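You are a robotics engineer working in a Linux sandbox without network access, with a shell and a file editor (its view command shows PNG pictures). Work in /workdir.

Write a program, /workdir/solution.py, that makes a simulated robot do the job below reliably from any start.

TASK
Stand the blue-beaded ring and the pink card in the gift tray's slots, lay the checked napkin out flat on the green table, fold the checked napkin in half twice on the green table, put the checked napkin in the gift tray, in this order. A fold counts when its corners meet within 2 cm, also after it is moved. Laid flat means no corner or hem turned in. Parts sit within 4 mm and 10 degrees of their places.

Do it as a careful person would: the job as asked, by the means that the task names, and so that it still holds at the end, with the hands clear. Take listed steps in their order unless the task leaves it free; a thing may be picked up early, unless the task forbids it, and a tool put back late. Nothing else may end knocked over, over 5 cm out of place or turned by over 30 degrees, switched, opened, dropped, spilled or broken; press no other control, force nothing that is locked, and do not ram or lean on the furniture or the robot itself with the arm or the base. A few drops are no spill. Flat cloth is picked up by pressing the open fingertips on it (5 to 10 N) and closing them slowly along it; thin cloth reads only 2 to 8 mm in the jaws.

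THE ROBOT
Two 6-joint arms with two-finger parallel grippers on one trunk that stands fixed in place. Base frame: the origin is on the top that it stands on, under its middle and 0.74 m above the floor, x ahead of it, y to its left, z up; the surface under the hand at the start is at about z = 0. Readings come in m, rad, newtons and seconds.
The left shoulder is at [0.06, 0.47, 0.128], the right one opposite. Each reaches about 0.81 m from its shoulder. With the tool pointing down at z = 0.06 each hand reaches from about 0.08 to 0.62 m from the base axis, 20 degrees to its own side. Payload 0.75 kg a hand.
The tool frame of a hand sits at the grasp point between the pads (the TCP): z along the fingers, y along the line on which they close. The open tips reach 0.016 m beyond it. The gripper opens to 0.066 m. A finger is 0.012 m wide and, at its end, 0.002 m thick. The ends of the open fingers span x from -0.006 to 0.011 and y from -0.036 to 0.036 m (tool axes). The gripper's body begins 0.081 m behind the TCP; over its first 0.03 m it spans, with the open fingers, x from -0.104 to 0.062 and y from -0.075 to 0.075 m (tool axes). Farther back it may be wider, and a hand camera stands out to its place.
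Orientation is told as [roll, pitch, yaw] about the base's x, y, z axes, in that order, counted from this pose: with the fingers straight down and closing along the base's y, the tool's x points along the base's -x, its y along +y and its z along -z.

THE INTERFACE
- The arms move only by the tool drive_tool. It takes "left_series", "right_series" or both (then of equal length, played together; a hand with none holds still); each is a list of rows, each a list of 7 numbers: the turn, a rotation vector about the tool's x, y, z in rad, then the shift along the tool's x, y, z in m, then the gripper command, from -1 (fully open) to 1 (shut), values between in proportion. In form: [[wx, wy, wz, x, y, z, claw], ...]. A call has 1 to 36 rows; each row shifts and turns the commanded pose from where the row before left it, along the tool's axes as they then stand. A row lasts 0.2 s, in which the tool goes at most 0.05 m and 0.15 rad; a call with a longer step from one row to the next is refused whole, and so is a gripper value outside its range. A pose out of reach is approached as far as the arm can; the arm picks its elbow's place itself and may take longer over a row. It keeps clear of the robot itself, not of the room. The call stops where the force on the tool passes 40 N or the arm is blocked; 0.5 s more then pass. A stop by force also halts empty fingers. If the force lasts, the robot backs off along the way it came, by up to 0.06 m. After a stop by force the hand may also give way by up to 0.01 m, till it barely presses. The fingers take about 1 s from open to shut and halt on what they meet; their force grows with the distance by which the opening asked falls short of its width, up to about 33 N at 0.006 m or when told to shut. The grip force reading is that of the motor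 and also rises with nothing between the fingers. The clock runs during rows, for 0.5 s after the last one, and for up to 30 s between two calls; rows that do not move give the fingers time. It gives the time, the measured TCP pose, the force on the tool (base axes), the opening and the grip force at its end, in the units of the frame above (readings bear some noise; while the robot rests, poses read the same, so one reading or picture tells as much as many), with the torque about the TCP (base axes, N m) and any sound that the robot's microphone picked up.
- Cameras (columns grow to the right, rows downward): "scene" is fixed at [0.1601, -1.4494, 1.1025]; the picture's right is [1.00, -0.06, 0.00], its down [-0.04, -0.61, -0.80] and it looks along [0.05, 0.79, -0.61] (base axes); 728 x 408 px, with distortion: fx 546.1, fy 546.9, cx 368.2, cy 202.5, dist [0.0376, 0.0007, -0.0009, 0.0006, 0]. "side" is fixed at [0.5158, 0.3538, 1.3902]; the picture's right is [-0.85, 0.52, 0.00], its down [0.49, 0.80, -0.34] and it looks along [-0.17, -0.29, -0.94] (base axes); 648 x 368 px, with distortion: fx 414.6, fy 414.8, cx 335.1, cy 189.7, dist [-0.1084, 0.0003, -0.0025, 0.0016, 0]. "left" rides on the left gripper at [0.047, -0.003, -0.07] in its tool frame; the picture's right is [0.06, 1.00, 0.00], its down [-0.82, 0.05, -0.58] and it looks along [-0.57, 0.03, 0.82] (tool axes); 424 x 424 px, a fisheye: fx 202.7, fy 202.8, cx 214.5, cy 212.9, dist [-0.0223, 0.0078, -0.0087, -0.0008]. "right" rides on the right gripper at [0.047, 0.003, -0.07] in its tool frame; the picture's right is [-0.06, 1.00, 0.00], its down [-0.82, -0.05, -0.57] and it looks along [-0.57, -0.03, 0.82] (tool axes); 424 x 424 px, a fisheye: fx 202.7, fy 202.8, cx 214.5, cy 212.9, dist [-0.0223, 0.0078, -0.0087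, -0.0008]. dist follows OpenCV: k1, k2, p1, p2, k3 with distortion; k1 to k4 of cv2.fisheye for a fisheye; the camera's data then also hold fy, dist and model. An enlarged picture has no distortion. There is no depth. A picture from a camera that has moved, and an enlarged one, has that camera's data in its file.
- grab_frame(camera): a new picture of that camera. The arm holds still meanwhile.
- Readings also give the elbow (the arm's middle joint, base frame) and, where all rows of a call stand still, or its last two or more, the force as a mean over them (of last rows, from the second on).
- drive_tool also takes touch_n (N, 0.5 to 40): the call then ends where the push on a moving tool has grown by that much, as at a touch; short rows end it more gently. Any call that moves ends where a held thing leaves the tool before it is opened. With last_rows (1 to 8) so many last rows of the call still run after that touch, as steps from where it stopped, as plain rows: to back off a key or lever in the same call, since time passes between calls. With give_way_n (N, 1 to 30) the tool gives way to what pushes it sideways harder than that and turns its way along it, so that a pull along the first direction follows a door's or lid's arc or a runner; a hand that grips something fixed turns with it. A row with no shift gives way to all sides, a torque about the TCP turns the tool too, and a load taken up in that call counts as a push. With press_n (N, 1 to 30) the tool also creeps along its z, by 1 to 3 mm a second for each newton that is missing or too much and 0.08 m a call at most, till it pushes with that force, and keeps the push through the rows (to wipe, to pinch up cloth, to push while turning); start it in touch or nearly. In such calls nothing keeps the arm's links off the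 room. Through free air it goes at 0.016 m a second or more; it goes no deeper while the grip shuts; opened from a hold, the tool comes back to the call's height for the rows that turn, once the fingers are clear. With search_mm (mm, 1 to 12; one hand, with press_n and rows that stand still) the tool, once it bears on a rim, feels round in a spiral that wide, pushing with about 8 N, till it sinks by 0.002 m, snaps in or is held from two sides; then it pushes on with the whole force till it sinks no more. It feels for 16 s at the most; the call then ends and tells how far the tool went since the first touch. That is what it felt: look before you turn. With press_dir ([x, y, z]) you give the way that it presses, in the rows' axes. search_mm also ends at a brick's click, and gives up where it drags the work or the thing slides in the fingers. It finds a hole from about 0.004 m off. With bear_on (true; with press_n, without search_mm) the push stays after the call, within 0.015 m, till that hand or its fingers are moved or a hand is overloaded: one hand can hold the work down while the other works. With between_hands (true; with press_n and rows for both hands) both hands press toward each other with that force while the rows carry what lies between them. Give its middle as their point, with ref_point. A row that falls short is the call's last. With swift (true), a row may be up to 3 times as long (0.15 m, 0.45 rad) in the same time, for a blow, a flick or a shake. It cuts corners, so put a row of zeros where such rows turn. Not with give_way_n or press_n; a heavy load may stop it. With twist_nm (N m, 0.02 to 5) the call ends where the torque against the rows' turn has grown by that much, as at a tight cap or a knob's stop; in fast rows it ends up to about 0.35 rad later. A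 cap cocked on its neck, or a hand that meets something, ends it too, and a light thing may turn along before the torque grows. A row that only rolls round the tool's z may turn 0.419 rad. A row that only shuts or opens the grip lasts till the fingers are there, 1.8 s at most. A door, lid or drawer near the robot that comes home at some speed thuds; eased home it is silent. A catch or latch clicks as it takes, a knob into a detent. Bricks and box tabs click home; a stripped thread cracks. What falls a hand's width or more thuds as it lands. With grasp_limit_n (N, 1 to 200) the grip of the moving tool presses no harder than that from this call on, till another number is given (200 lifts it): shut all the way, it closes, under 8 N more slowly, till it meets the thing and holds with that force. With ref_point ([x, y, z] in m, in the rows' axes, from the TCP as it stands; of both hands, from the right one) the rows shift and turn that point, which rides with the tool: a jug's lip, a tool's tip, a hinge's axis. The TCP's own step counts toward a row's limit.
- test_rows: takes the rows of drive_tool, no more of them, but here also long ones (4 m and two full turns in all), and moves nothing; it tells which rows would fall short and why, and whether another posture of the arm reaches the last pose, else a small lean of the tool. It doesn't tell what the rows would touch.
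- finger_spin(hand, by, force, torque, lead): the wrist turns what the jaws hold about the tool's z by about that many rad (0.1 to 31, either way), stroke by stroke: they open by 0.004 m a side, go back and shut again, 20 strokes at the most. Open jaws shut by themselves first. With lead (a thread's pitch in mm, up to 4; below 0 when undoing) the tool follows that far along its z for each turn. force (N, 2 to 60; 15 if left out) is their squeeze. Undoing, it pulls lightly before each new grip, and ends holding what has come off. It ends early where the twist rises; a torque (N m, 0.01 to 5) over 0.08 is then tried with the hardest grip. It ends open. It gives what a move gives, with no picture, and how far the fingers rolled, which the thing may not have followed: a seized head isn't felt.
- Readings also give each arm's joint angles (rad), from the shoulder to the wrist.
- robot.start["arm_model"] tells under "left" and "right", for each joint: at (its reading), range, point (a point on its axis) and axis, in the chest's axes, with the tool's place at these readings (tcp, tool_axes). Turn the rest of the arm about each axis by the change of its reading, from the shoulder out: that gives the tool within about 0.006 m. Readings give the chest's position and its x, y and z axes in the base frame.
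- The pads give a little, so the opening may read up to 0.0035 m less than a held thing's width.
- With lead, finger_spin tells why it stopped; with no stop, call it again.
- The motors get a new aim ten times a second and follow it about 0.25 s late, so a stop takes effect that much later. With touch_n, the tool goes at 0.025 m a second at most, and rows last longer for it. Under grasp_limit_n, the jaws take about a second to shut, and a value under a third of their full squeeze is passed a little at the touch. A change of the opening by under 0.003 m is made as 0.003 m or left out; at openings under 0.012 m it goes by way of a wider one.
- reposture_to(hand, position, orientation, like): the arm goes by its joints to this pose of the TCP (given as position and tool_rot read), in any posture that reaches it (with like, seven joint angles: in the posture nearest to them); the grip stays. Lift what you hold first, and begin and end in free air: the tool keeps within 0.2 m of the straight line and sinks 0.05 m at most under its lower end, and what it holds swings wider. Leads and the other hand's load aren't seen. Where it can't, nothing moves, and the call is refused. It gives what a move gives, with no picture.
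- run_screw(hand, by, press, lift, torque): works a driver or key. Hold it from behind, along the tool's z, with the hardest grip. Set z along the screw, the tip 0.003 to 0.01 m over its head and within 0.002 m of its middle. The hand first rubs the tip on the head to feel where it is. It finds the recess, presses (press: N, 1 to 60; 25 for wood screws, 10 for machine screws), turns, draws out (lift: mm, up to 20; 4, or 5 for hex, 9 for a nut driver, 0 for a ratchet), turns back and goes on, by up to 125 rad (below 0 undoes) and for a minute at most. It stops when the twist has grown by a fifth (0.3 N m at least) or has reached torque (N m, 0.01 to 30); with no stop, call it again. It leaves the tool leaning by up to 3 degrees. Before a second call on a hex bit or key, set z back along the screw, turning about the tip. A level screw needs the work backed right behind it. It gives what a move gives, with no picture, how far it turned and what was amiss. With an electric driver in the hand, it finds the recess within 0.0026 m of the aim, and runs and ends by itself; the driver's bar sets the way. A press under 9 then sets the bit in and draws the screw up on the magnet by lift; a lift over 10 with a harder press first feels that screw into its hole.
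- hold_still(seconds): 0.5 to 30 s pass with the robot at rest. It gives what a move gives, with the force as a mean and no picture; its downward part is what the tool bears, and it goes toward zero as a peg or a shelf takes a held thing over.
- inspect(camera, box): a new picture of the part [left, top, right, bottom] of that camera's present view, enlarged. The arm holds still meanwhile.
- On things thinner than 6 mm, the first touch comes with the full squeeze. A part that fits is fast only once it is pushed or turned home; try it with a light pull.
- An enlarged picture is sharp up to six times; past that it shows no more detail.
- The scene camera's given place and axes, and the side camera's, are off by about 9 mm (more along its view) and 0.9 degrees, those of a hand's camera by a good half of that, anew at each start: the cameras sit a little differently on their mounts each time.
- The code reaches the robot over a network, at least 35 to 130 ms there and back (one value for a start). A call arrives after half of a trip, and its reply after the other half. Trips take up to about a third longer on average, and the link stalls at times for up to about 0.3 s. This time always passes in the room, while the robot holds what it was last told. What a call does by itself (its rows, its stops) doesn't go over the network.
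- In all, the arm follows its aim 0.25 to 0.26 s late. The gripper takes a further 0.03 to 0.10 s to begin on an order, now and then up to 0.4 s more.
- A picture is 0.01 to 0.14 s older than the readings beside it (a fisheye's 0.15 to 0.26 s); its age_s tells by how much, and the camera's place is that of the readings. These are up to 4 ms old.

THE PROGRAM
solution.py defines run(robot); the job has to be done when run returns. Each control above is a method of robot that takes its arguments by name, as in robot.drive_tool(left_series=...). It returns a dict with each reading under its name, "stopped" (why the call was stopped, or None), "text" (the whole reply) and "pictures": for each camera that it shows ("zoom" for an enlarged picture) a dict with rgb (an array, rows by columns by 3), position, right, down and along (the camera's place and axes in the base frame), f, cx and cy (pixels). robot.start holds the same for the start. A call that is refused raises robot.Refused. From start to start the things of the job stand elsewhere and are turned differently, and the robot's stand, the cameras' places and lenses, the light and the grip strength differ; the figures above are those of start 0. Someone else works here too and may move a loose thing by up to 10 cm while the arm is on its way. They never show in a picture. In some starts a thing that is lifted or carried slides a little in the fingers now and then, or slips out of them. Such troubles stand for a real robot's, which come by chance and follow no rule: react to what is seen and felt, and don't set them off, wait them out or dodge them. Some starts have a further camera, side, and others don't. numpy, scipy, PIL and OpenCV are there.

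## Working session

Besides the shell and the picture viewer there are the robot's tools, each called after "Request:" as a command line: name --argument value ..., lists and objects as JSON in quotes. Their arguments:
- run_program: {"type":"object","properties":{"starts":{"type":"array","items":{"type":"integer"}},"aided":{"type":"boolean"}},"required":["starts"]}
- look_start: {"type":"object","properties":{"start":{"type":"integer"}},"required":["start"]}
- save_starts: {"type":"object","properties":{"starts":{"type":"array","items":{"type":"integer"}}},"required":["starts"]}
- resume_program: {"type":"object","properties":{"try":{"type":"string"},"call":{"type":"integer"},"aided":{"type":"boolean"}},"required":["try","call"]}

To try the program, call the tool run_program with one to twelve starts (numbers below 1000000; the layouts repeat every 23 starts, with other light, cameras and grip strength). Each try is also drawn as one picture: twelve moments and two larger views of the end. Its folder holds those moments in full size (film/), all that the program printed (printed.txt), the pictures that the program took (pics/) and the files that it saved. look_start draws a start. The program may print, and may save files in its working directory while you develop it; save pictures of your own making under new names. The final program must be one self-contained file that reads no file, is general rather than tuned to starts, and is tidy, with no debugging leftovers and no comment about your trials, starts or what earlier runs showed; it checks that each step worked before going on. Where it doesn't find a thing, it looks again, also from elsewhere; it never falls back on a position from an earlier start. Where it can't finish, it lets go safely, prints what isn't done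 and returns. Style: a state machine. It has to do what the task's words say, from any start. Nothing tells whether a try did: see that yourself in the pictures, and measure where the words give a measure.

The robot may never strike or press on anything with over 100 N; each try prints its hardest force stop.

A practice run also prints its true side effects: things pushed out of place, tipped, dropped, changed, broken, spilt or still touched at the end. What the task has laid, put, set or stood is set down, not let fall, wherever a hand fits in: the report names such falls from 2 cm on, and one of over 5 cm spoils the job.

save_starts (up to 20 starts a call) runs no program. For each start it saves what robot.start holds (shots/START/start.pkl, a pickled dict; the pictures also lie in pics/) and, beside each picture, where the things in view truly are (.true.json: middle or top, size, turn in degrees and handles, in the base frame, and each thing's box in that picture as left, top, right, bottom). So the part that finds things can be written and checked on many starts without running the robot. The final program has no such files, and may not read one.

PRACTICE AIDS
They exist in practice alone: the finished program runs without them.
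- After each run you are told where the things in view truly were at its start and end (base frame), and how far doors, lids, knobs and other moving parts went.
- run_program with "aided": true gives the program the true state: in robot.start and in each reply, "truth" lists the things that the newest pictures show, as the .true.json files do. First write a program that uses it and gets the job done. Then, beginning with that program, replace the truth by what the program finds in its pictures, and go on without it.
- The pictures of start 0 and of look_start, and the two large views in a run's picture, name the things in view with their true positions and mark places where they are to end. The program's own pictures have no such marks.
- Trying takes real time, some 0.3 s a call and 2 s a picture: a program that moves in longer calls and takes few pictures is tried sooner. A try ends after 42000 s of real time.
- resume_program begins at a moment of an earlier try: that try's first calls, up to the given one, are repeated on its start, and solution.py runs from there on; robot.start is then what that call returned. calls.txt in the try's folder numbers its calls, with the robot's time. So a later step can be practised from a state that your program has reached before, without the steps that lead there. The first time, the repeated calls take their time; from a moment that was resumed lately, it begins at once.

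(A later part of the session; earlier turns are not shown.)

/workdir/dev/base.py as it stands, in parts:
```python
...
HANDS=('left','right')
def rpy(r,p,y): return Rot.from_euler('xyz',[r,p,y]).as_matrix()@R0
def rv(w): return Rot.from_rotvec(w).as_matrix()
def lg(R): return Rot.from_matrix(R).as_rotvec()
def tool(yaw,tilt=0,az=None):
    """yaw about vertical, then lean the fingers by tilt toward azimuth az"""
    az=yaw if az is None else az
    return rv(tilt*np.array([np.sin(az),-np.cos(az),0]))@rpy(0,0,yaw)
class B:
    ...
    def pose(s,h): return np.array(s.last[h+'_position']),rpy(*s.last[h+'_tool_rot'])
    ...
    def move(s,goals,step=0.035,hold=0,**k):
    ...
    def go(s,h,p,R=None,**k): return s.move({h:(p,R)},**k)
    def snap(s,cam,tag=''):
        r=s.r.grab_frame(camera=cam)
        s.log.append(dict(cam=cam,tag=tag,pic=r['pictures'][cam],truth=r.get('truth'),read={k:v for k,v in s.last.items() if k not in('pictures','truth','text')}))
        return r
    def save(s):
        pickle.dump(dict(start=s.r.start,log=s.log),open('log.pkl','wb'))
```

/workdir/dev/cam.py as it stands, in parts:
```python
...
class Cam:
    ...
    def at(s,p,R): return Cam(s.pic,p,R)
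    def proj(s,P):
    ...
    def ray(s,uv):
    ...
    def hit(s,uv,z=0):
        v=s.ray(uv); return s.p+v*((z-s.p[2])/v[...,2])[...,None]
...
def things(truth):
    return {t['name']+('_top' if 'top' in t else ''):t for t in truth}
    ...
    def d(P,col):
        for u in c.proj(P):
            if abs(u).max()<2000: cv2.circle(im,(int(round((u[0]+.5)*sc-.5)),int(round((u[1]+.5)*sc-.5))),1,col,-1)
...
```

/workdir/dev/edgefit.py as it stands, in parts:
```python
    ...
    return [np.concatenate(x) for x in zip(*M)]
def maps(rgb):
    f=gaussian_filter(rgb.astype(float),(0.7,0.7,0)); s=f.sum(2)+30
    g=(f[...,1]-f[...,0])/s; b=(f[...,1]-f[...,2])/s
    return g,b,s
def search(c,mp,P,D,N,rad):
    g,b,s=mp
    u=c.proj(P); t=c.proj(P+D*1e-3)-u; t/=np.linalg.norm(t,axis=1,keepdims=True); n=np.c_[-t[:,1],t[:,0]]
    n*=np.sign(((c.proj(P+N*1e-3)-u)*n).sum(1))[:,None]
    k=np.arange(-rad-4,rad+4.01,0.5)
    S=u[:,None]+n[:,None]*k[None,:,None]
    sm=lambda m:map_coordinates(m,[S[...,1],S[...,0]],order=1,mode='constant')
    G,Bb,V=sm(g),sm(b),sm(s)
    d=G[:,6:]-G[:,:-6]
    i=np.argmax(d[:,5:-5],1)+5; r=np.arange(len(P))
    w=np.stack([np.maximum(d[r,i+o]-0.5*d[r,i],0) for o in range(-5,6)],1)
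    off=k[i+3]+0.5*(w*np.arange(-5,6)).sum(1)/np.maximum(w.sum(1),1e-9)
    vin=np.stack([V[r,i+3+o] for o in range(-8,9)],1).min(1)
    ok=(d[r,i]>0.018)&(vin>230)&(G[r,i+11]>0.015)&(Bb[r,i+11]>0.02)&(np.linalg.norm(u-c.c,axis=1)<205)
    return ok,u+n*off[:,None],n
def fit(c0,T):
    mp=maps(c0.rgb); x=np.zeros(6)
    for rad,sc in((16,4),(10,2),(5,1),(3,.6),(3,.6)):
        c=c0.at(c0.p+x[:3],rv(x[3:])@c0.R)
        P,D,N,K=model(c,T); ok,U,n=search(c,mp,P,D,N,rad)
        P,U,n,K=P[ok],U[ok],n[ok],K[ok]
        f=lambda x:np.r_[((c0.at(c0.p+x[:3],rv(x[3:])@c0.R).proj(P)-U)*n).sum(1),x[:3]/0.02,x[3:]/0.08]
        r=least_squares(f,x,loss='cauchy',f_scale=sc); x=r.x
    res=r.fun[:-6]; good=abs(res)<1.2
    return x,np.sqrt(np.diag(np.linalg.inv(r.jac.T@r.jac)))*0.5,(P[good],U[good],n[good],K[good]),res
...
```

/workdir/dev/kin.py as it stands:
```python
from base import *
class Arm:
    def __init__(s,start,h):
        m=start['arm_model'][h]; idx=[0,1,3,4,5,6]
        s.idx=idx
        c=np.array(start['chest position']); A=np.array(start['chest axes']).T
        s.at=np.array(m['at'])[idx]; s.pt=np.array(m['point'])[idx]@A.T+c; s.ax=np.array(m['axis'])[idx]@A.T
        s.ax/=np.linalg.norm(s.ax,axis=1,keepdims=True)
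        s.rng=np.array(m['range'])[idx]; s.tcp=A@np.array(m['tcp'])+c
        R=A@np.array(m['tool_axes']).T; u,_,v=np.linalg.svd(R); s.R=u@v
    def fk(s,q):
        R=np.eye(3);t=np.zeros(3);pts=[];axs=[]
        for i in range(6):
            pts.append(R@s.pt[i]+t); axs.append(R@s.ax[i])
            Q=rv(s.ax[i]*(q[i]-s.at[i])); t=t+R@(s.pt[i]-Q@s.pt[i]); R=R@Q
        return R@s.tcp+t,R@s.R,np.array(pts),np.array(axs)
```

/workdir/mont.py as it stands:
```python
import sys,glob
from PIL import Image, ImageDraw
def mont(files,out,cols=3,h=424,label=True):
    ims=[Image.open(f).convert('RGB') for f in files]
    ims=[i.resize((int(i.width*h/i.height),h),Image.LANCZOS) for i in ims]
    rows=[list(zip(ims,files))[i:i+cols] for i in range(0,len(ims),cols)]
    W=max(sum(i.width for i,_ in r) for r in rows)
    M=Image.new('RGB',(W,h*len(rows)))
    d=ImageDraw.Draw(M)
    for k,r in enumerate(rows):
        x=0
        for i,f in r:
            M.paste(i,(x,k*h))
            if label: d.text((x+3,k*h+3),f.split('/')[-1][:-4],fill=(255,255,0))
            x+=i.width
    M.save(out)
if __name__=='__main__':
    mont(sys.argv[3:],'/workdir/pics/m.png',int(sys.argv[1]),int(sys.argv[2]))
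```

```bash
cd /workdir/dev && python3 - <<'E'
from edgefit import *
for s in range(0,23):
    st=pickle.load(open(f'/workdir/shots/{s}/start.pkl','rb'))
    o=[]
    for h in HANDS:
        c=Cam(st['pictures'][h]); f=c.rgb.astype(float)
        vv,uu=np.mgrid[0:424:3,0:424:3]; uv=np.c_[uu.ravel(),vv.ravel()]; uv=uv[np.linalg.norm(uv-c.c,axis=1)<200]
        v=c.ray(uv); P=c.hit(uv); col=f[uv[:,1],uv[:,0]]
        tab=(v[:,2]<0)&(P[:,0]>0.5)&(P[:,0]<0.68)&(abs(P[:,1])<0.5)&(abs(uv[:,0]-212)<45)
        wall=((v[:,2]>0)|(P[:,0]>0.85))&(abs(uv[:,0]-212)<45)&(col.sum(1)>200)
        fin=f[300:320,110:118].reshape(-1,3)
        m=lambda x:np.median(x,0).astype(int) if len(x) else None
        o+=[h,m(col[tab]),m(col[wall]),m(fin)]
    print(s,*o)
E
```

```text
0 left [113 126 100] [145 139 121] [157 152 133] right [136 151 121] [178 171 152] [30 29 27]
1 left [126 142 110] [167 163 131] [57 56 40] right [153 161 119] [193 176 144] [39 35 26]
2 left [136 149 112] [174 165 138] [37 34 27] right [155 175 140] [187 182 161] [37 36 31]
3 left [147 169 136] [174 174 152] [35 35 29] right [155 173 137] [187 181 157] [34 33 29]
4 left [152 147 107] [208 176 144] [218 185 152] right [135 148 118] [176 167 148] [131 126 113]
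5 left [164 179 142] [203 194 168] [216 206 179] right [169 175 134] [204 184 154] [37 33 26]
6 left [141 161 134] [168 167 151] [185 185 167] right [138 160 136] [169 170 155] [30 31 27]
7 left [140 150 117] [169 158 132] [38 36 28] right [163 186 148] [195 194 168] [31 31 27]
8 left [171 182 144] [208 193 166] [45 41 33] right [164 181 142] [193 186 158] [191 186 159]
9 left [132 150 124] [167 166 148] [35 35 30] right [136 150 125] [164 157 142] [25 24 21]
10 left [152 167 133] [189 181 157] [120 116 100] right [152 173 141] [181 178 158] [35 35 30]
11 left [146 149 110] [192 171 138] [206 184 152] right [160 161 117] [194 169 137] [39 33 25]
12 left [138 145 114] [180 165 141] [193 179 154] right [157 174 140] [189 182 160] [161 169 142]
13 left [176 178 126] [210 189 146] [230 209 162] right [193 200 146] [226 208 166] [34 32 26]
14 left [149 161 120] [179 170 140] [189 181 150] right [160 171 129] [182 170 142] [37 35 27]
15 left [126 134  98] [159 149 120] [32 29 21] right [171 182 137] [203 188 157] [39 36 28]
16 left [135 148 115] [156 149 126] [30 28 23] right [122 133 100] [138 130 109] [116 109  93]
17 left [119 138 115] [149 150 134] [166 167 149] right [146 159 130] [182 172 153] [32 31 25]
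18 left [150 161 126] [176 166 143] [195 185 160] right [151 171 141] [184 181 163] [102 104  91]
19 left [161 174 138] [199 186 162] [218 204 178] right [169 184 147] [207 198 172] [36 35 31]
20 left [143 152 117] [190 175 147] [41 36 29] right [135 152 118] [172 169 146] [152 147 126]
21 left [131 146 115] [156 151 128] [31 30 24] right [155 175 138] [178 174 151] [36 36 30]
22 left [125 138 107] [163 158 139] [33 31 26] right [130 149 116] [155 156 137] [27 28 24]
```

```bash
cd /workdir/dev && python3 - <<'E'
import re
s=open('edgefit.py').read()
s=s[:s.index('def maps')]+'''def table_colour(c):
    vv,uu=np.mgrid[0:c.rgb.shape[0]:4,0:c.rgb.shape[1]:4]; uv=np.c_[uu.ravel(),vv.ravel()]
    f=gaussian_filter(c.rgb.astype(float),(1.5,1.5,0))[uv[:,1],uv[:,0]]+1
    a=np.log(f[:,0]/f[:,1]); b=np.log(f[:,2]/f[:,1])
    ok=(f[:,1]>70)&(b<-0.1)&(b>-0.45)&(a>-0.25)&(a-0.0<-0.45*b-0.1)
    return np.median(f[ok],0)
def maps(c):
    t=table_colour(c)
    f=gaussian_filter(c.rgb.astype(float),(0.7,0.7,0))/t+0.02
    a=np.log(f[...,0]/f[...,1]); b=np.log(f[...,2]/f[...,1])
    return -a,b,f[...,1]
'''+s[s.index('def search'):]
s=s.replace("ok=(d[r,i]>0.018)&(vin>230)&(G[r,i+11]>0.015)&(Bb[r,i+11]>0.02)","ok=(d[r,i]>0.05)&(vin>0.42)&(abs(G[r,i+11])<0.04)&(abs(Bb[r,i+11])<0.05)").replace("maps(c0.rgb)","maps(c0)")
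open('edgefit.py','w').write(s)
E
python3 edgefit.py ../runs/004_start[3456]
python3 - <<'E'
from edgefit import *
st,out=pickle.load(open('/workdir/runs/004_start5/fit.pkl','rb'))
for o in out[1::2]:
    c=Cam(o['pic']); q=np.array(o['read']['right_joint angles'])[[0,1,3,4,5,6]]
    R=rpy(*o['read']['right_tool_rot'])
    print(len(o['obs'][0]),np.round(R.T@o['x'][:3]*1e3,1),np.round(np.degrees(R.T@o['x'][3:]),1),'sd',np.round(o['sd'][:3].max()*1e3,1),np.round(q,2))
E
```

```text
56 [-3.7 -0.7 -6.5] [ 2.1  0.2 -1. ] sd 0.8 [ 0.53 -0.08  1.75  0.05  1.09  1.09]
77 [ 0.9  0.2 -8.3] [2.8 0.7 0.8] sd 0.9 [ 0.82 -0.16  1.73  0.11  1.49  0.46]
47 [ 2.9 -4.5 -9.8] [-0.3  2.6  0.5] sd 0.7 [ 0.73  0.02  1.58  0.18  1.36 -0.77]
61 [-1.3 -4.5 -3.9] [1.5 1.7 0.1] sd 1.1 [ 0.68  0.02  1.48  0.08  1.51 -0.07]
65 [ 9.9 -4.6 -5. ] [-0.5  1.6 -0.6] sd 1.2 [ 0.99 -0.27  1.84 -0.03  1.09 -0.84]
68 [  0.1   7.  -10.5] [0.6 2.6 1. ] sd 2.0 [ 0.61 -0.24  1.76  0.02  1.78 -1.13]
48 [-0.5 -4.9  9.9] [ 1.2 -0.8 -0.8] sd 1.3 [ 0.33 -0.23  1.86 -0.2   1.18  0.76]
53 [-3.1  3.  -9. ] [ 2.4 -0.5  0. ] sd 0.9 [0.71 0.25 1.36 0.02 1.58 1.17]
50 [-1.5 -9.6 -6.4] [ 0.4  0.8 -0.3] sd 1.8 [ 0.44  0.01  1.51 -0.08  1.47  0.43]
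38 [ 0.7 -5.8 -0.1] [ 1.5  0.8 -0.8] sd 6.8 [ 0.75  0.05  1.65 -0.02  1.13  0.2 ]
55 [ -1.5  -5.7 -12.8] [ 1.8  0.8 -0.5] sd 1.0 [ 0.98 -0.06  1.84 -0.01  1.38  0.45]
55 [ -1.1  -4.3 -12.2] [ 1.3  2.1 -0.7] sd 0.8 [ 0.5   0.12  1.71  0.07  1.4  -0.02]
48 [  0.3  -1.5 -10.1] [-0.2  2.4  0.4] sd 0.6 [ 0.54  0.4   1.2  -0.04  1.72 -0.81]
46 [-5.3 -0.9 -8. ] [ 2.1  1.2 -0.3] sd 1.1 [ 0.39 -0.1   1.76  0.06  1.45  0.42]
61 [ -1.1  -7.1 -10.3] [ 0.5  1.1 -1.5] sd 1.7 [ 0.82 -0.39  2.4  -0.44  0.67  0.47]
61 [ 2.3 -0.3 -2.8] [ 1.1  2.  -0. ] sd 1.3 [ 0.53  0.08  1.44  0.13  1.21 -0.32]
72 [-0.5 -7.3 -5.7] [ 1.5  1.3 -0.8] sd 1.5 [ 0.9  -0.35  2.04  0.1   1.06  0.18]
69 [-0.8 -6.2 -8. ] [-0.2  2.  -0.4] sd 1.1 [ 0.26 -0.7   2.22  0.06  1.43 -0.72]
55 [-1.3 -6.8 -5.6] [ 1.1  2.  -0.7] sd 1.4 [ 0.73 -0.25  2.09  0.03  1.33 -0.56]
62 [4.8 2.5 4.3] [ 1.3  0.5 -0.6] sd 3.3 [ 0.48 -0.11  1.79 -0.46  1.18 -0.5 ]
52 [ 4.3 -7.6 -2.2] [ 1.1  1.4 -0.3] sd 1.3 [ 1.02 -0.06  1.61 -0.18  1.42 -0.26]
68 [ 3.4 -6.6 -4.7] [ 0.1  2.1 -0.3] sd 1.1 [ 0.79 -0.18  1.86  0.02  1.46 -0.93]
```

```bash
cd /workdir/dev && cat > glob_fit.py <<'E'
from edgefit import *
from kin import Arm
import sys
def gtorque(p,R,pts,axs):
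    # rough link masses
    com=[(pts[1]+pts[2])/2,(pts[2]+pts[3])/2,(pts[3]+pts[4])/2,(pts[4]+pts[5])/2,p-R[:,2]*0.1]
    m=[0.79,0.32,0.41,0.12,0.6]
    tau=np.zeros(6)
    for j in range(1,6):
        for k in range(j-1,5):
            tau[j]+=axs[j]@np.cross(com[k]-pts[j],[0,0,-9.81*m[k]])
    return tau
def prep(run,h):
    st,out=pickle.load(open(run+'/fit.pkl','rb')); A=Arm(st,h); F=[]; qp=None
    for o in out:
        if o['cam']!=h: continue
        q=np.array(o['read'][h+'_joint angles'])[A.idx]; p,R,pts,axs=A.fk(q)
        c=Cam(o['pic']); Rt=rpy(*o['read'][h+'_tool_rot'])
        d=np.zeros(6) if qp is None else np.tanh((q-qp)/0.02); qp=q
        F.append(dict(q=q,pts=pts,axs=axs,c=c,Rt=Rt,obs=o['obs'],tau=gtorque(p,R,pts,axs),d=d,fkerr=p-o['read'][h+'_position']))
    return F
def campose(f,x,use):
    dq=x[:6]+(x[12:18]*f['tau'] if 'g' in use else 0)+(x[18:24]*f['d'] if 'b' in use else 0)+(x[24:30]*np.tanh(f['tau']/0.1) if 's' in use else 0)
    p=f['c'].p+f['Rt']@x[6:9]; R=rv(f['Rt']@x[9:12])@f['c'].R
    for j in range(5,-1,-1):
        Q=rv(f['axs'][j]*dq[j]); p=f['pts'][j]+Q@(p-f['pts'][j]); R=Q@R
    if 'B' in use:
        Q=rv([x[30],x[31],0]); o=f['pts'][0]; p=o+Q@(p-o)+x[32:35]; R=Q@R
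    return f['c'].at(p,R)
SD=np.r_[[.03]*6,[.005]*3,[.01]*3,[.02]*6,[.01]*6,[.01]*6,[.01]*2,[.005]*3]
def resid(F,x,use):
    return np.concatenate([((campose(f,x,use).proj(f['obs'][0])-f['obs'][1])*f['obs'][2]).sum(1) for f in F])
if __name__=='__main__':
  for run in sys.argv[1:]:
    for h in HANDS:
        F=prep(run,h)
        for use in('','g','gb','gbs','gbsB'):
            r=least_squares(lambda x:np.r_[resid(F,x,use),x/SD],np.zeros(35),loss='soft_l1',f_scale=1.0,x_scale=SD,max_nfev=15); x=r.x
            e=r.fun[:-35]
            print(run[-6:],h,use,'rms %.2f mad %.2f'%(e.std(),1.48*np.median(abs(e))),end=' | ')
            if use in('gb',): X=x
        x=X
        print('\n   off',np.round(np.degrees(x[:6]),1),'cam',np.round(x[6:9]*1e3,1),np.round(np.degrees(x[9:12]),1),'g',np.round(np.degrees(x[13:17]),2),'b',np.round(np.degrees(x[18:24]),2))
E
time python3 glob_fit.py ../runs/004_start[356]
```

```text
start3 left  rms 0.84 mad 0.74 | start3 left g rms 0.76 mad 0.64 | start3 left gb rms 0.74 mad 0.63 | start3 left gbs rms 0.74 mad 0.63 | start3 left gbsB rms 0.64 mad 0.49 | 
   off [-0.3 -0.5 -1.   1.2 -0.6  2.1] cam [ 0.8 -2.7 -2.9] [ 0.2  0.1 -0.1] g [0.08 0.31 1.36 0.42] b [-0.08 -0.03 -0.03  0.    0.01  0.  ]
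start3 right  rms 0.99 mad 0.97 | start3 right g rms 0.81 mad 0.78 | start3 right gb rms 0.80 mad 0.77 | start3 right gbs rms 0.80 mad 0.77 | start3 right gbsB rms 0.65 mad 0.49 | 
   off [ 0.4 -1.1 -1.5 -0.  -2.2 -1.6] cam [-2.8 -5.9 -2. ] [ 0.4  0.6 -0.5] g [ 0.12  0.68  0.25 -0.81] b [ 0.04  0.04  0.01 -0.01 -0.01 -0.05]
start5 left  rms 0.91 mad 0.74 | start5 left g rms 0.88 mad 0.63 | start5 left gb rms 0.85 mad 0.63 | start5 left gbs rms 0.85 mad 0.63 | start5 left gbsB rms 0.80 mad 0.47 | 
   off [ 0.9 -0.5 -0.2 -2.1 -1.5  2.7] cam [2.1 0.1 3.6] [-0.1 -0.7 -0.1] g [0.06 0.16 1.29 0.47] b [-0.14 -0.09 -0.07  0.    0.    0.04]
start5 right  rms 1.13 mad 0.71 | start5 right g rms 1.09 mad 0.69 | start5 right gb rms 0.97 mad 0.76 | start5 right gbs rms 0.96 mad 0.74 | start5 right gbsB rms 0.77 mad 0.59 | 
   off [ 0.3  1.  -1.5 -1.9  1.1  0.7] cam [  0.9   0.5 -11.6] [0.  0.1 0.1] g [ 0.02  0.28  0.76 -0.02] b [-0.14 -0.05 -0.02 -0.09  0.01 -0.06]
start6 left  rms 0.93 mad 0.75 | start6 left g rms 0.87 mad 0.72 | start6 left gb rms 0.83 mad 0.71 | start6 left gbs rms 0.83 mad 0.71 | start6 left gbsB rms 0.62 mad 0.50 | 
   off [ 0.2  0.3 -1.6 -1.1 -0.  -0.3] cam [-9.4 -0.4  5.8] [ 0.5  0.2 -0. ] g [0.01 0.45 0.29 0.06] b [-0.14 -0.02 -0.05  0.04 -0.01 -0.09]
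start6 right  rms 0.60 mad 0.56 | start6 right g rms 0.56 mad 0.50 | start6 right gb rms 0.55 mad 0.50 | start6 right gbs rms 0.55 mad 0.49 | start6 right gbsB rms 0.47 mad 0.37 | 
   off [-0.5  0.6 -2.2  1.1  0.6 -0.1] cam [ 0.7  1.5 -6.9] [-0.   0.4 -0.1] g [ 0.02  0.5  -0.02 -0.73] b [-0.01  0.   -0.02 -0.02  0.    0.01]
real	0m28.686s
user	0m51.937s
sys	0m0.148s
```

```bash
cd /workdir/dev && cat >> kin.py <<'E'
    def jac(s,q):
        p,R,pts,axs=s.fk(q); return p,R,np.r_[np.cross(axs,p-pts).T,axs.T]
    def ik(s,p,R,q):
        q=np.array(q,float)
        for _ in range(50):
            a,A,J=s.jac(q); e=np.r_[p-a,lg(R@A.T)]
            if np.linalg.norm(e)<1e-7: break
            d=np.linalg.solve(J.T@J+1e-6*np.eye(6),J.T@e); q+=d*min(1,0.4/max(abs(d).max(),1e-9))
        return q,np.linalg.norm(e)
E
python3 - <<'E'
from kin import *
from glob_fit import gtorque
for s in (3,5,6):
    D=pickle.load(open(f'/workdir/runs/004_start{s}/log.pkl','rb'))
    rng=np.random.default_rng(1); G=[]
    for i in range(22):
        g={}
        for h,sg in(('left',1),('right',-1)):
            p=np.array([rng.uniform(0.22,0.45),sg*rng.uniform(0.14,0.42),rng.uniform(0.13,0.28)])
            az=np.arctan2(p[1]-sg*0.47,p[0]-0.06)
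            g[h]=(p,tool(az+rng.uniform(-1.2,1.2),rng.uniform(-0.3,0.6),az+rng.uniform(-0.8,0.8)))
        G.append(g)
    for h in HANDS:
        A=Arm(D['start'],h); E=[];Q=[];FE=[];TA=[]
        for i in range(22):
            r=D['log'][2*i]['read']; q=np.array(r[h+'_joint angles'])[A.idx]
            p,R,pts,axs=A.fk(q); FE.append(np.r_[p-r[h+'_position'],lg(R@rpy(*r[h+'_tool_rot']).T)]); TA.append(gtorque(p,R,pts,axs))
            qc,e=A.ik(*G[i][h],q); E.append(qc-q); Q.append(q)
        E=np.array(E)[1:]; d=np.diff(Q,axis=0); TA=np.array(TA)[1:]
        print(s,h,'fk err rms',np.std(FE,0))
        o=[]
        for j in range(6):
            m=abs(d[:,j])>0.08; X=np.c_[np.sign(d[m,j]),np.ones(m.sum())]; c=np.linalg.lstsq(X,E[m,j],rcond=None)[0]
            o.append('%5.1f %5.1f (%.1f)'%(c[0]*1e3,c[1]*1e3,1e3*np.std(E[m,j]-X@c)))
        print('   lag,bias mrad:',' | '.join(o))
print(A.pt,A.tcp)
E
```

```text
3 left fk err rms [0.0002 0.0002 0.0003 0.001  0.001  0.0011]
   lag,bias mrad:   2.2  -1.0 (3.3) |   8.6  -0.4 (3.1) |   4.3  -3.8 (4.7) |   1.8  -0.3 (5.0) |   3.2  -0.4 (4.6) |   3.8  -3.7 (4.7)
3 right fk err rms [0.0002 0.0002 0.0002 0.001  0.0009 0.001 ]
   lag,bias mrad:   1.3  -7.3 (3.6) |  14.7  -5.2 (5.8) |   6.7  -1.9 (3.7) |   0.5  12.1 (6.9) |   5.0  -0.8 (3.1) |   3.1  -9.5 (5.6)
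5 left fk err rms [0.0002 0.0002 0.0002 0.0009 0.0011 0.0011]
   lag,bias mrad:   1.2   0.4 (4.1) |  11.0   0.8 (4.0) |   8.1  -5.0 (5.1) |  -0.4  -6.3 (5.1) |   3.7   0.8 (3.3) |   3.1  -0.7 (6.1)
5 right fk err rms [0.0003 0.0003 0.0003 0.0009 0.0009 0.0012]
   lag,bias mrad:  -1.6   7.4 (5.6) |  12.0   5.9 (4.5) |   7.7  -7.1 (5.0) |   3.9 -13.7 (7.8) |   3.0   4.6 (3.8) |   1.0   6.3 (6.4)
6 left fk err rms [0.0003 0.0002 0.0003 0.0008 0.0014 0.001 ]
   lag,bias mrad:  -0.6  -5.8 (4.6) |   9.4   4.6 (3.6) |   7.6  -7.9 (4.1) |   0.7   7.4 (5.9) |   2.6   1.8 (4.0) |   2.1  -7.2 (6.5)
6 right fk err rms [0.0002 0.0003 0.0003 0.001  0.0007 0.0012]
   lag,bias mrad:  -1.3   7.4 (5.7) |  14.2   6.3 (4.2) |   7.6  -8.3 (4.1) |   2.5 -12.3 (8.0) |   3.6   1.2 (3.3) |   2.4   6.6 (8.0)
[[ 0.0598 -0.47    0.08  ]
 [ 0.0598 -0.47    0.128 ]
 [ 0.1739 -0.2358  0.2883]
 [ 0.2519 -0.0758  0.3795]
 [ 0.2909  0.0042  0.425 ]
 [ 0.2902  0.0029  0.3203]] [0.2897 0.0018 0.2253]
```

```bash
cd /workdir/dev && cat > gf2.py <<'E'
from glob_fit import *
import glob_fit
# nuisance: outward shift of table edges (far,left,near,right), tray outline, block outline, tray height
def resid2(F,x,use,T):
    o=[]
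    for f in F:
        P,U,n,K=f['obs']; P=P.copy(); t=T['green table_top']['top']; y=x[35:]
        m=K==0
        P[m&(P[:,0]>0.734),0]+=y[0]; P[m&(P[:,1]>t[1]+0.614),1]+=y[1]; P[m&(P[:,0]<-0.074),0]-=y[2]; P[m&(P[:,1]<t[1]-0.614),1]-=y[3]
        t=T['gift tray']['centre']; m=K==1
        for a,hs in((0,.15),(1,.125)):
            e=m&(abs(P[:,a]-t[a])>hs-1e-4); P[e,a]+=np.sign(P[e,a]-t[a])*np.where(P[e,2]>0.01,y[4],y[5])
        P[m&(P[:,2]>0.01),2]+=y[6]
        o.append(((campose(f,x,use).proj(P)-U)*n).sum(1)+y[7]*1e3)
    return np.concatenate(o)
S2=np.r_[SD,[.005]*7,.001]
for s in (3,4,5,6):
    run=f'../runs/004_start{s}'; T=things(pickle.load(open(run+'/log.pkl','rb'))['start']['truth'])
    for h in HANDS:
        F=prep(run,h)
        for use in('g','gB'):
            r=least_squares(lambda x:np.r_[resid2(F,x,use,T),x/S2],np.zeros(43),loss='soft_l1',f_scale=0.7,x_scale=S2,max_nfev=15); x=r.x; e=r.fun[:-43]
            print(s,h[0],use.ljust(2),'mad %.2f'%(1.48*np.median(abs(e))),'edges',np.round(x[35:]*1e3,1),'g',np.round(np.degrees(x[13:17]),2),'B',np.round(x[30:35]*1e3,1),'cam',np.round(x[6:9]*1e3,1))
E
OMP_NUM_THREADS=1 python3 gf2.py
```

```text
3 l g  mad 0.26 edges [  5.6   7.2   9.4  19.7   0.4 -13.9  -0.7   0. ] g [ 0.04 -0.02  0.41  0.42] B [ 0.  0. -0.  0.  0.] cam [ 1.4 -3.1 -4.7]
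3 l gB mad 0.24 edges [  5.8   7.2   8.3  18.3   0.4 -13.4  -0.8   0. ] g [0.03 0.01 0.24 0.15] B [-2.  -3.8 -1.4 -0.3 -1.9] cam [ 1.2 -2.5 -5.8]
3 r g  mad 0.57 edges [ 1.7 -1.9  8.   5.6 -1.  -3.4 -0.1 -0.2] g [ 0.15  0.57  0.04 -0.59] B [ 0. -0. -0. -0.  0.] cam [-2.6 -6.1 -1. ]
3 r gB mad 0.26 edges [ 5.8  0.6  6.1  9.2  0.7 -1.2 -2.8 -0.2] g [ 0.03  0.03 -0.06 -0.19] B [-1.3 -4.1 -8.2  2.  -4.3] cam [-0.8 -8.  -2.8]
4 l g  mad 0.34 edges [ 3.8  4.3 -0.   7.  -2.8 -3.9 -4.3  0.1] g [0.07 0.05 0.46 0.25] B [-0. -0. -0. -0. -0.] cam [-3.1  1.   4. ]
4 l gB mad 0.26 edges [ 4.1  7.  -0.   4.  -0.9 -3.4 -5.1  0.2] g [ 0.01  0.16 -0.32 -0.46] B [ 1.5  2.5 -3.9 -0.4 -3.1] cam [-2.   1.5  0.5]
4 r g  mad 0.39 edges [ 2.  -2.4  7.6 10.4  0.2 -0.9 -1.9 -0.1] g [ 0.08  0.18 -0.04 -0.2 ] B [-0.  0. -0. -0.  0.] cam [-6.3  2.  -2.4]
4 r gB mad 0.27 edges [ 5.2 -0.3  4.5 12.6  0.9  0.3 -3.1 -0.2] g [ 0.02 -0.05 -0.22 -0.22] B [ 0.3 -5.7 -4.   1.6 -4.2] cam [-5.2  1.  -4. ]
5 l g  mad 0.42 edges [  7.    6.3  10.2  17.5   0.5 -10.7  -1.2   0.1] g [ 0.03 -0.07  0.92  0.45] B [-0.  0.  0.  0.  0.] cam [1.5 0.3 0.9]
5 l gB mad 0.34 edges [ 4.7  6.8  8.1  9.1  0.5 -7.7 -3.   0. ] g [ 0.03  0.04  0.73 -0.02] B [ 3.   0.8 -3.  -2.6 -3.4] cam [ 1.7  2.3 -0.6]
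5 r g  mad 0.43 edges [ 1.9  0.2  8.6 10.2  2.1  2.4 -6.3 -0.2] g [-0.03 -0.25  0.02  0.76] B [-0. -0. -0.  0. -0.] cam [ 2.8  1.8 -9.1]
5 r gB mad 0.30 edges [ 1.7 -1.5  6.7  8.7  1.5  1.2 -5.2 -0.3] g [ 0.06 -0.17 -0.06  0.33] B [-2.3 -0.8  4.7  2.  -3.8] cam [  2.2   1.5 -10.3]
6 l g  mad 0.31 edges [  6.2   9.9  10.7  23.    0.9 -13.3  -0.7   0.1] g [-0.04  0.13 -0.62  0.06] B [-0. -0.  0. -0. -0.] cam [-8.2 -0.6  3.9]
6 l gB mad 0.28 edges [  5.5   8.4  10.   21.4   0.4 -12.4  -0.7   0.1] g [ 0.01  0.1  -0.19  0.25] B [ 1.1  0.9  3.  -1.2  0.7] cam [-8.4 -1.1  4.5]
6 r g  mad 0.22 edges [ 5.9 -1.2  4.3 11.2  0.6 -1.4 -2.  -0.1] g [ 0.02  0.21  0.11 -0.12] B [-0. -0. -0.  0.  0.] cam [ 0.8  2.1 -4.5]
6 r gB mad 0.20 edges [ 4.8 -0.7  4.7 10.4  0.5 -1.3 -2.8 -0.1] g [ 0.02  0.18 -0.1  -0.28] B [-0.   1.9  0.2 -0.  -2.9] cam [ 0.9  2.3 -5.8]
```

```bash
cat > /workdir/solution.py <<'E'
import sys; sys.path.insert(0,'/workdir/dev')
from base import *
from kin import Arm
def run(robot):
    sys.stdout=open('out.txt','w',buffering=1)
    b=B(robot); b.verbose=False
    A={h:Arm(robot.start,h) for h in HANDS}
    Q=lambda h:np.array(b.last[h+'_joint angles'])[A[h].idx]
    for h in HANDS:
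        t=time.time();t0=b.last['t']
        b.last=robot.reposture_to(hand=h,position=b.last[h+'_position'],orientation=b.last[h+'_tool_rot'],like=b.last[h+'_joint angles'])
        print('repost',b.last['t']-t0,time.time()-t,b.pose(h)[0]-b.cmd[h][0],[l for l in b.last['text'].split('\n') if ':' not in l])
    b.move({'left':([0.4,0.13,0.2],tool(-0.6)),'right':([0.4,-0.13,0.2],tool(0.6))})
    for g in(-1,-0.3,0.4,1):
        b.g={'left':g,'right':g}
        b.move(b.cmd)
        for h in HANDS:
            b.snap(h,'g');
            if g in(-1,1): r=robot.inspect(camera=h,box=[130,140,310,250]); b.log[-1]['zoom']=r['pictures']['zoom']
    rng=np.random.default_rng(2); rec=[]
    for i in range(24):
        g={}
        for h,sg in(('left',1),('right',-1)):
            sc=[0.04,0.01,0.003][i%3]
            p=(b.cmd[h][0] if i%3 else np.array([0.38,sg*0.17,0.2]))+rng.uniform(-1,1,3)*sc
            g[h]=(p,rv(rng.uniform(-1,1,3)*sc*4)@(b.cmd[h][1] if i%3 else tool(-sg*0.6)))
        b.move(g)
        rec.append({h:(A[h].ik(*g[h],Q(h))[0],Q(h),b.last[h+'_force']) for h in HANDS})
    pickle.dump(rec,open('rec.pkl','wb'))
    b.verbose=True
    h='right'
    b.g[h]=0
    b.go(h,[0.35,-0.08,0.05],tool(0.9))
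    for k in range(3):
        b.go(h,[0.35,-0.08,0.035],tool(0.9))
        if k==0:
            for z in np.arange(0.029,-0.006,-0.003): b.go(h,[0.35,-0.08,z],hold=2)
            b.snap(h,'press')
        if k==1:
            b.go(h,[0.35,-0.08,0.0],touch_n=4,step=0.003)
            b.move({h:b.cmd[h]},hold=2)
            b.go(h,b.cmd[h][0]+[0,0,0.05])
            b.cmd[h]=b.pose(h)
        if k==2:
            b.go(h,[0.35,-0.08,0.02])
            b.move({h:b.cmd[h]},hold=8,press_n=6)
            b.move({h:b.cmd[h]},hold=2)
            b.go(h,b.cmd[h][0]+[0,0,0.05])
    b.save()
E
```

```text
(no output)
```

Request:
run_program --starts '[3,5]' --aided true

```text
start 3: the program ran to its end; ended at 61 s after 67 calls; force stops 1, the hardest at 45 N; side effects: none; picture: runs/005_start3/film.png
truly, at the start (base frame, m): blue-beaded ring middle [0.13, 0.253, 0.038], turned 119.0 degrees; pink card middle [0.211, 0.435, 0.038], turned -80.0 degrees; checked napkin middle [0.406, 0.308, 0.025], its own corners [[0.299, 0.316, 0.018], [0.372, 0.226, 0.001], [0.402, 0.239, 0.015], [0.446, 0.439, 0.005]], 20% lying open; green table top [0.33, 0.005, 0.0], turned -90.0 degrees; gift tray top [0.305, -0.33, 0.005], turned -90.0 degrees; gift tray middle [0.33, -0.33, 0.016], turned -90.0 degrees; ring block middle [0.21, 0.275, 0.015], turned -90.0 degrees; card stand middle [0.212, 0.435, 0.013], turned -80.0 degrees; fretwork pane middle [0.142, -0.7, 0.053], turned 0.0 degrees; fretwork pane middle [0.142, -0.75, 0.053], turned 0.0 degrees; pink votive middle [0.28, -0.85, 0.03], turned -90.0 degrees; pane block middle [0.142, -0.775, 0.013], turned -90.0 degrees; fretwork pane middle [0.142, -0.8, 0.053], turned 0.0 degrees
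truly, at the end (base frame, m): blue-beaded ring middle [0.13, 0.253, 0.038], turned 119.0 degrees; pink card middle [0.211, 0.435, 0.038], turned -80.0 degrees; checked napkin middle [0.406, 0.308, 0.025], its own corners [[0.299, 0.316, 0.018], [0.372, 0.226, 0.001], [0.402, 0.239, 0.015], [0.446, 0.439, 0.005]], 20% lying open; green table top [0.33, 0.005, 0.0], turned -90.0 degrees; gift tray top [0.305, -0.33, 0.005], turned -90.0 degrees; gift tray middle [0.33, -0.33, 0.016], turned -90.0 degrees; ring block middle [0.21, 0.275, 0.015], turned -90.0 degrees; card stand middle [0.212, 0.435, 0.013], turned -80.0 degrees

start 5: the program ran to its end; ended at 58 s after 67 calls; force stops 1, the hardest at 45 N; side effects: none; picture: runs/005_start5/film.png
truly, at the start (base frame, m): blue-beaded ring middle [0.07, 0.119, 0.038], turned 49.0 degrees; pink card middle [0.17, 0.267, 0.038], turned -89.0 degrees; checked napkin middle [0.372, 0.411, 0.024], its own corners [[0.279, 0.392, 0.015], [0.359, 0.33, 0.001], [0.353, 0.35, 0.013], [0.389, 0.557, 0.005]], 21% lying open; green table top [0.33, 0.005, 0.0], turned -90.0 degrees; gift tray top [0.305, -0.33, 0.005], turned -90.0 degrees; card stand middle [0.171, 0.267, 0.013], turned -89.0 degrees; ring block middle [0.047, 0.214, 0.015], turned -52.0 degrees; gift tray middle [0.33, -0.33, 0.016], turned -90.0 degrees
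truly, at the end (base frame, m): blue-beaded ring middle [0.07, 0.119, 0.038], turned 49.0 degrees; pink card middle [0.17, 0.267, 0.038], turned -89.0 degrees; checked napkin middle [0.372, 0.411, 0.024], its own corners [[0.279, 0.392, 0.015], [0.359, 0.33, 0.001], [0.353, 0.35, 0.013], [0.389, 0.557, 0.005]], 21% lying open; green table top [0.33, 0.005, 0.0], turned -90.0 degrees; gift tray top [0.305, -0.33, 0.005], turned -90.0 degrees; gift tray middle [0.33, -0.33, 0.016], turned -90.0 degrees; card stand middle [0.171, 0.267, 0.013], turned -89.0 degrees; ring block middle [0.047, 0.214, 0.015], turned -52.0 degrees
```

```bash
cd /workdir; cut -c1-250 runs/005_start3/out.txt; python3 mont.py 4 260 runs/005_start3/pics/*zoom.png runs/005_start5/pics/*zoom.png; python3 - <<'E'
import pickle,numpy as np
np.set_printoptions(precision=0,suppress=True,linewidth=200)
rec=pickle.load(open('/workdir/runs/005_start3/rec.pkl','rb'))
h='right'
for a,b in list(zip(rec,rec[1:]))[:14]:
    print('dcmd',(b[h][0]-a[h][0])*1e3,'dq',(b[h][1]-a[h][1])*1e3,'err',(b[h][0]-b[h][1])*1e3)
E
```

```text
repost 0.8 2.273972511291504 [ 0.      0.     -0.0001] []
repost 0.8 1.819143295288086 [ 0.      0.     -0.0001] []
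   TEXT ['left_mean force: [-5.82, 6.2, -2.46]', 'right_mean force: [-7.47, -7.44, -4.12]']
   TEXT ['left_mean force: [-5.97, 6.2, -2.92]', 'right_mean force: [-2.72, -2.98, -0.35]']
   TEXT ['left_mean force: [-4.69, 5.11, -2.0]', 'right_mean force: [-1.2, -1.67, 0.82]']
   TEXT ['left_mean force: [-1.82, 2.43, 0.15]', 'right_mean force: [-4.44, -4.58, -1.78]']
   TEXT ['right hand out of reach, approached as far as the arm can: row 1 (row 1: joint 5 at its end (1 is at the shoulder); short by 0.006 m and 0.017 rad)']
right n 6 at [ 0.3475 -0.0859  0.0398] err [-0.0025 -0.0059 -0.0102] [-0.01  -0.01  -0.012] None F [-4.3, -7.7, 0.6] w 0.033 t 34.6 real 3.6
right n 1 at [ 0.3505 -0.081   0.029 ] err [ 0.0005 -0.001  -0.006 ] [ 0.003 -0.018 -0.01 ] None F [1.5, 0.8, 1.9] w 0.033 t 35.4 real 2.9
right n 1 at [ 0.3502 -0.081   0.0225] err [ 0.0002 -0.001  -0.0065] [ 0.002 -0.017 -0.009] None F [2.0, 1.1, 3.3] w 0.033 t 36.6 real 4.1
   TEXT ['left_mean force: [1.45, -0.96, 2.27]', 'right_mean force: [0.99, 1.27, 2.83]']
right n 1 at [ 0.3505 -0.0807  0.0193] err [ 0.0005 -0.0007 -0.0067] [ 0.002 -0.017 -0.009] None F [0.8, 0.4, 2.2] w 0.033 t 37.8 real 2.6
   TEXT ['left_mean force: [1.5, -0.19, 1.54]', 'right_mean force: [0.78, 0.66, 2.75]']
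right n 1 at [ 0.3504 -0.0807  0.0173] err [ 0.0004 -0.0007 -0.0057] [ 0.003 -0.018 -0.01 ] None F [0.0, 0.3, 9.9] w 0.0328 t 39.0 real 2.6
   TEXT ['left_mean force: [0.73, -0.57, 1.5]', 'right_mean force: [0.77, 0.55, 8.11]']
right n 1 at [ 0.3503 -0.0806  0.0173] err [ 0.0003 -0.0006 -0.0027] [ 0.003 -0.018 -0.006] None F [-2.4, -3.6, 13.6] w 0.0328 t 40.2 real 2.8
   TEXT ['left_mean force: [1.0, -0.59, 1.11]', 'right_mean force: [-1.75, -2.89, 12.31]']
right n 1 at [ 0.3503 -0.0806  0.0173] err [ 0.0003 -0.0006  0.0003] [ 0.005 -0.019 -0.003] None F [-0.1, -1.1, 19.7] w 0.0328 t 41.4 real 4.1
   TEXT ['left_mean force: [0.79, -0.28, 1.21]', 'right_mean force: [-0.31, -1.93, 19.41]']
right n 1 at [ 0.3503 -0.0805  0.0173] err [ 0.0003 -0.0005  0.0033] [ 0.006 -0.02  -0.   ] None F [-2.6, -3.8, 21.8] w 0.0328 t 42.6 real 3.1
   TEXT ['left_mean force: [1.04, -0.06, 1.21]', 'right_mean force: [-2.34, -4.19, 22.25]']
right n 1 at [ 0.3503 -0.0805  0.0173] err [ 0.0003 -0.0005  0.0063] [ 0.007 -0.021  0.002] None F [-4.3, -5.9, 25.0] w 0.0328 t 43.8 real 3.0
   TEXT ['left_mean force: [0.46, 0.11, 1.01]', 'right_mean force: [-4.0, -6.48, 25.11]']
right n 1 at [ 0.3502 -0.0805  0.0173] err [ 0.0002 -0.0005  0.0093] [ 0.009 -0.022  0.004] None F [-5.6, -8.5, 29.5] w 0.0328 t 45.0 real 2.6
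   TEXT ['left_mean force: [0.44, 0.04, 0.84]', 'right_mean force: [-5.49, -8.17, 29.37]']
right n 1 at [ 0.3502 -0.0805  0.0173] err [ 0.0002 -0.0005  0.0123] [ 0.012 -0.022  0.006] None F [-6.8, -10.8, 34.0] w 0.0328 t 46.2 real 2.4
   TEXT ['left_mean force: [0.35, 0.22, 0.8]', 'right_mean force: [-6.68, -10.57, 33.39]']
right n 1 at [ 0.3503 -0.0804  0.0172] err [ 0.0003 -0.0004  0.0152] [ 0.013 -0.022  0.009] stopped in row 3 (right hand): the force on the tool passed its limit at 45 N (the readings are from after the stop); the commanded pose is now the measured o
   TEXT ['left_mean force: [-0.2, -0.51, 0.32]', 'right_mean force: [-8.02, -12.87, 38.1]', 'stops so far: 1, the hardest at 45 N', 'stopped in row 3 (right hand): the force on the tool passed its limit at 45 N (the readings are from after the stop);
right n 1 at [ 0.3503 -0.0804  0.0173] err [ 0.0003 -0.0004  0.0183] [ 0.013 -0.022  0.009] None F [0.3, 1.4, 4.4] w 0.0328 t 48.5 real 2.9
   TEXT ['left_mean force: [-2.73, 2.45, -2.09]', 'right_mean force: [0.87, 0.86, 4.97]', 'stops so far: 1, the hardest at 45 N']
right n 1 at [ 0.3503 -0.0804  0.0172] err [ 0.0003 -0.0004  0.0212] [ 0.015 -0.023  0.011] None F [0.8, -0.6, 11.8] w 0.0328 t 49.8 real 2.3
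   TEXT ['left_mean force: [-2.17, 2.21, -1.87]', 'right_mean force: [0.54, -0.16, 10.82]', 'stops so far: 1, the hardest at 45 N']
right n 2 at [ 0.3475 -0.084   0.0337] err [-0.0025 -0.004  -0.0013] [-0.009 -0.004  0.009] None F [0.4, -0.5, -4.1] w 0.033 t 50.9 real 2.5
   TEXT ['stops so far: 1, the hardest at 45 N']
right n 12 at [ 0.3495 -0.082   0.0345] err [-0.0005 -0.002   0.0345] [ 0.002 -0.015  0.009] stopped in row 4 (right hand): the force on the tool changed by as much as was asked; the commanded pose now lies on the row's line, as far along as the tool
   TEXT ['stops so far: 1, the hardest at 45 N', "stopped in row 4 (right hand): the force on the tool changed by as much as was asked; the commanded pose now lies on the row's line, as far along as the tool got"]
right n 1 at [ 0.351  -0.0802  0.0342] err [ 0.001  -0.0002  0.0342] [ 0.009 -0.022  0.009] None F [2.6, 3.6, 0.9] w 0.033 t 53.6 real 3.5
   TEXT ['left_mean force: [-1.81, 1.34, -1.27]', 'right_mean force: [2.94, 3.43, 0.61]', 'stops so far: 1, the hardest at 45 N']
right n 2 at [ 0.3472 -0.0843  0.0686] err [-0.0028 -0.0043  0.0186] [-0.014 -0.007  0.007] None F [0.5, -0.3, -3.7] w 0.033 t 54.6 real 2.5
   TEXT ['stops so far: 1, the hardest at 45 N']
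right n 1 at [ 0.3528 -0.0741  0.0613] err [0.0028 0.0059 0.0263] [ 0.035 -0.031  0.004] None F [2.0, 0.9, 2.7] w 0.033 t 55.4 real 2.0
   TEXT ['stops so far: 1, the hardest at 45 N']
right n 1 at [ 0.3529 -0.0734  0.0462] err [0.0029 0.0066 0.0262] [ 0.035 -0.031  0.004] None F [0.8, 1.5, 3.2] w 0.033 t 56.2 real 2.0
   TEXT ['stops so far: 1, the hardest at 45 N']
right n 1 at [ 0.3538 -0.0722  0.0177] err [ 0.0038  0.0078 -0.0023] [ 0.036 -0.032  0.004] None F [0.4, 1.0, 2.9] w 0.033 t 58.6 real 4.4
   TEXT ['left_mean force: [-1.28, 1.16, -0.74]', 'right_mean force: [1.03, 1.18, 3.11]', 'stops so far: 1, the hardest at 45 N']
right n 1 at [ 0.3537 -0.0721  0.0173] err [ 0.0037  0.0079 -0.0027] [ 0.036 -0.031  0.004] None F [0.0, 0.5, 8.4] w 0.0328 t 59.8 real 3.0
   TEXT ['left_mean force: [-1.07, 0.64, -0.45]', 'right_mean force: [0.72, 0.67, 6.73]', 'stops so far: 1, the hardest at 45 N']
right n 2 at [ 0.3494 -0.0783  0.042 ] err [-0.0006  0.0017 -0.028 ] [-0.003 -0.004 -0.   ] None F [-0.4, -0.5, -4.1] w 0.033 t 60.9 real 2.7
   TEXT ['stops so far: 1, the hardest at 45 N']
dcmd [-19.  -1.  12.  21.  15. -43.] dq [-21.  -5.  17.  25.   5. -33.] err [ -2. -38.   4.   2.   2.  -7.]
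dcmd [ 3. -2. -1.  9. -0.  4.] dq [ 0. -2.  2.  3.  0. -2.] err [  1. -38.   2.   8.   1.  -1.]
dcmd [  38.  270. -508. -113.  276.   43.] dq [  35.  227. -478. -101.  264.   35.] err [  4.   6. -29.  -4.  14.   8.]
dcmd [ 13.   4. -14.  12. -10.  39.] dq [ 15.  15. -30.   7.   7.  40.] err [  3.  -5. -12.   1.  -3.   7.]
dcmd [  2. -10.  16.   2.  -8.  -8.] dq [ 2.  0.  4.  7. -9.  2.] err [  3. -15.  -1.  -4.  -2.  -3.]
dcmd [ -21.   63.   87.   52.  -23. -214.] dq [ -14.   48.   89.   45.  -23. -208.] err [-4.  0. -2.  4. -2. -9.]
dcmd [ -2.  40. -52. -31.  29.  10.] dq [ -2.  38. -34. -28.  19.   0.] err [ -4.   2. -20.   1.   8.   2.]
dcmd [ -4. -14.  13.   2. -14.   3.] dq [-3.  0. -1.  0. -3.  0.] err [ -5. -12.  -6.   2.  -4.   5.]
dcmd [  37.  249. -633.  -10.  444.   69.] dq [  29.  236. -615.   -5.  426.   70.] err [  4.   1. -24.  -2.  14.   4.]
dcmd [-14. -13.  32.  17.  14. -17.] dq [   2.   62. -132.    2.   77.    3.] err [-12. -74. 140.  12. -49. -16.]
dcmd [-1.  3.  6. -4.  6. -6.] dq [-2. -5. 31. -3. -4. -8.] err [-11. -65. 115.  12. -39. -15.]
dcmd [ -76. -319.  553.    0. -414.  105.] dq [ -75. -365.  724.    3. -496.   96.] err [-12. -20. -56.   9.  43.  -6.]
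dcmd [-11. -35.  49.  38. -23. -28.] dq [-10. -45.  58.  31. -34. -18.] err [-13.  -9. -64.  15.  53. -15.]
dcmd [ -8.   2.  -3.   2.  -0. -18.] dq [-11.   0.   0.   7.   0. -17.] err [-11.  -7. -68.  11.  53. -17.]
```

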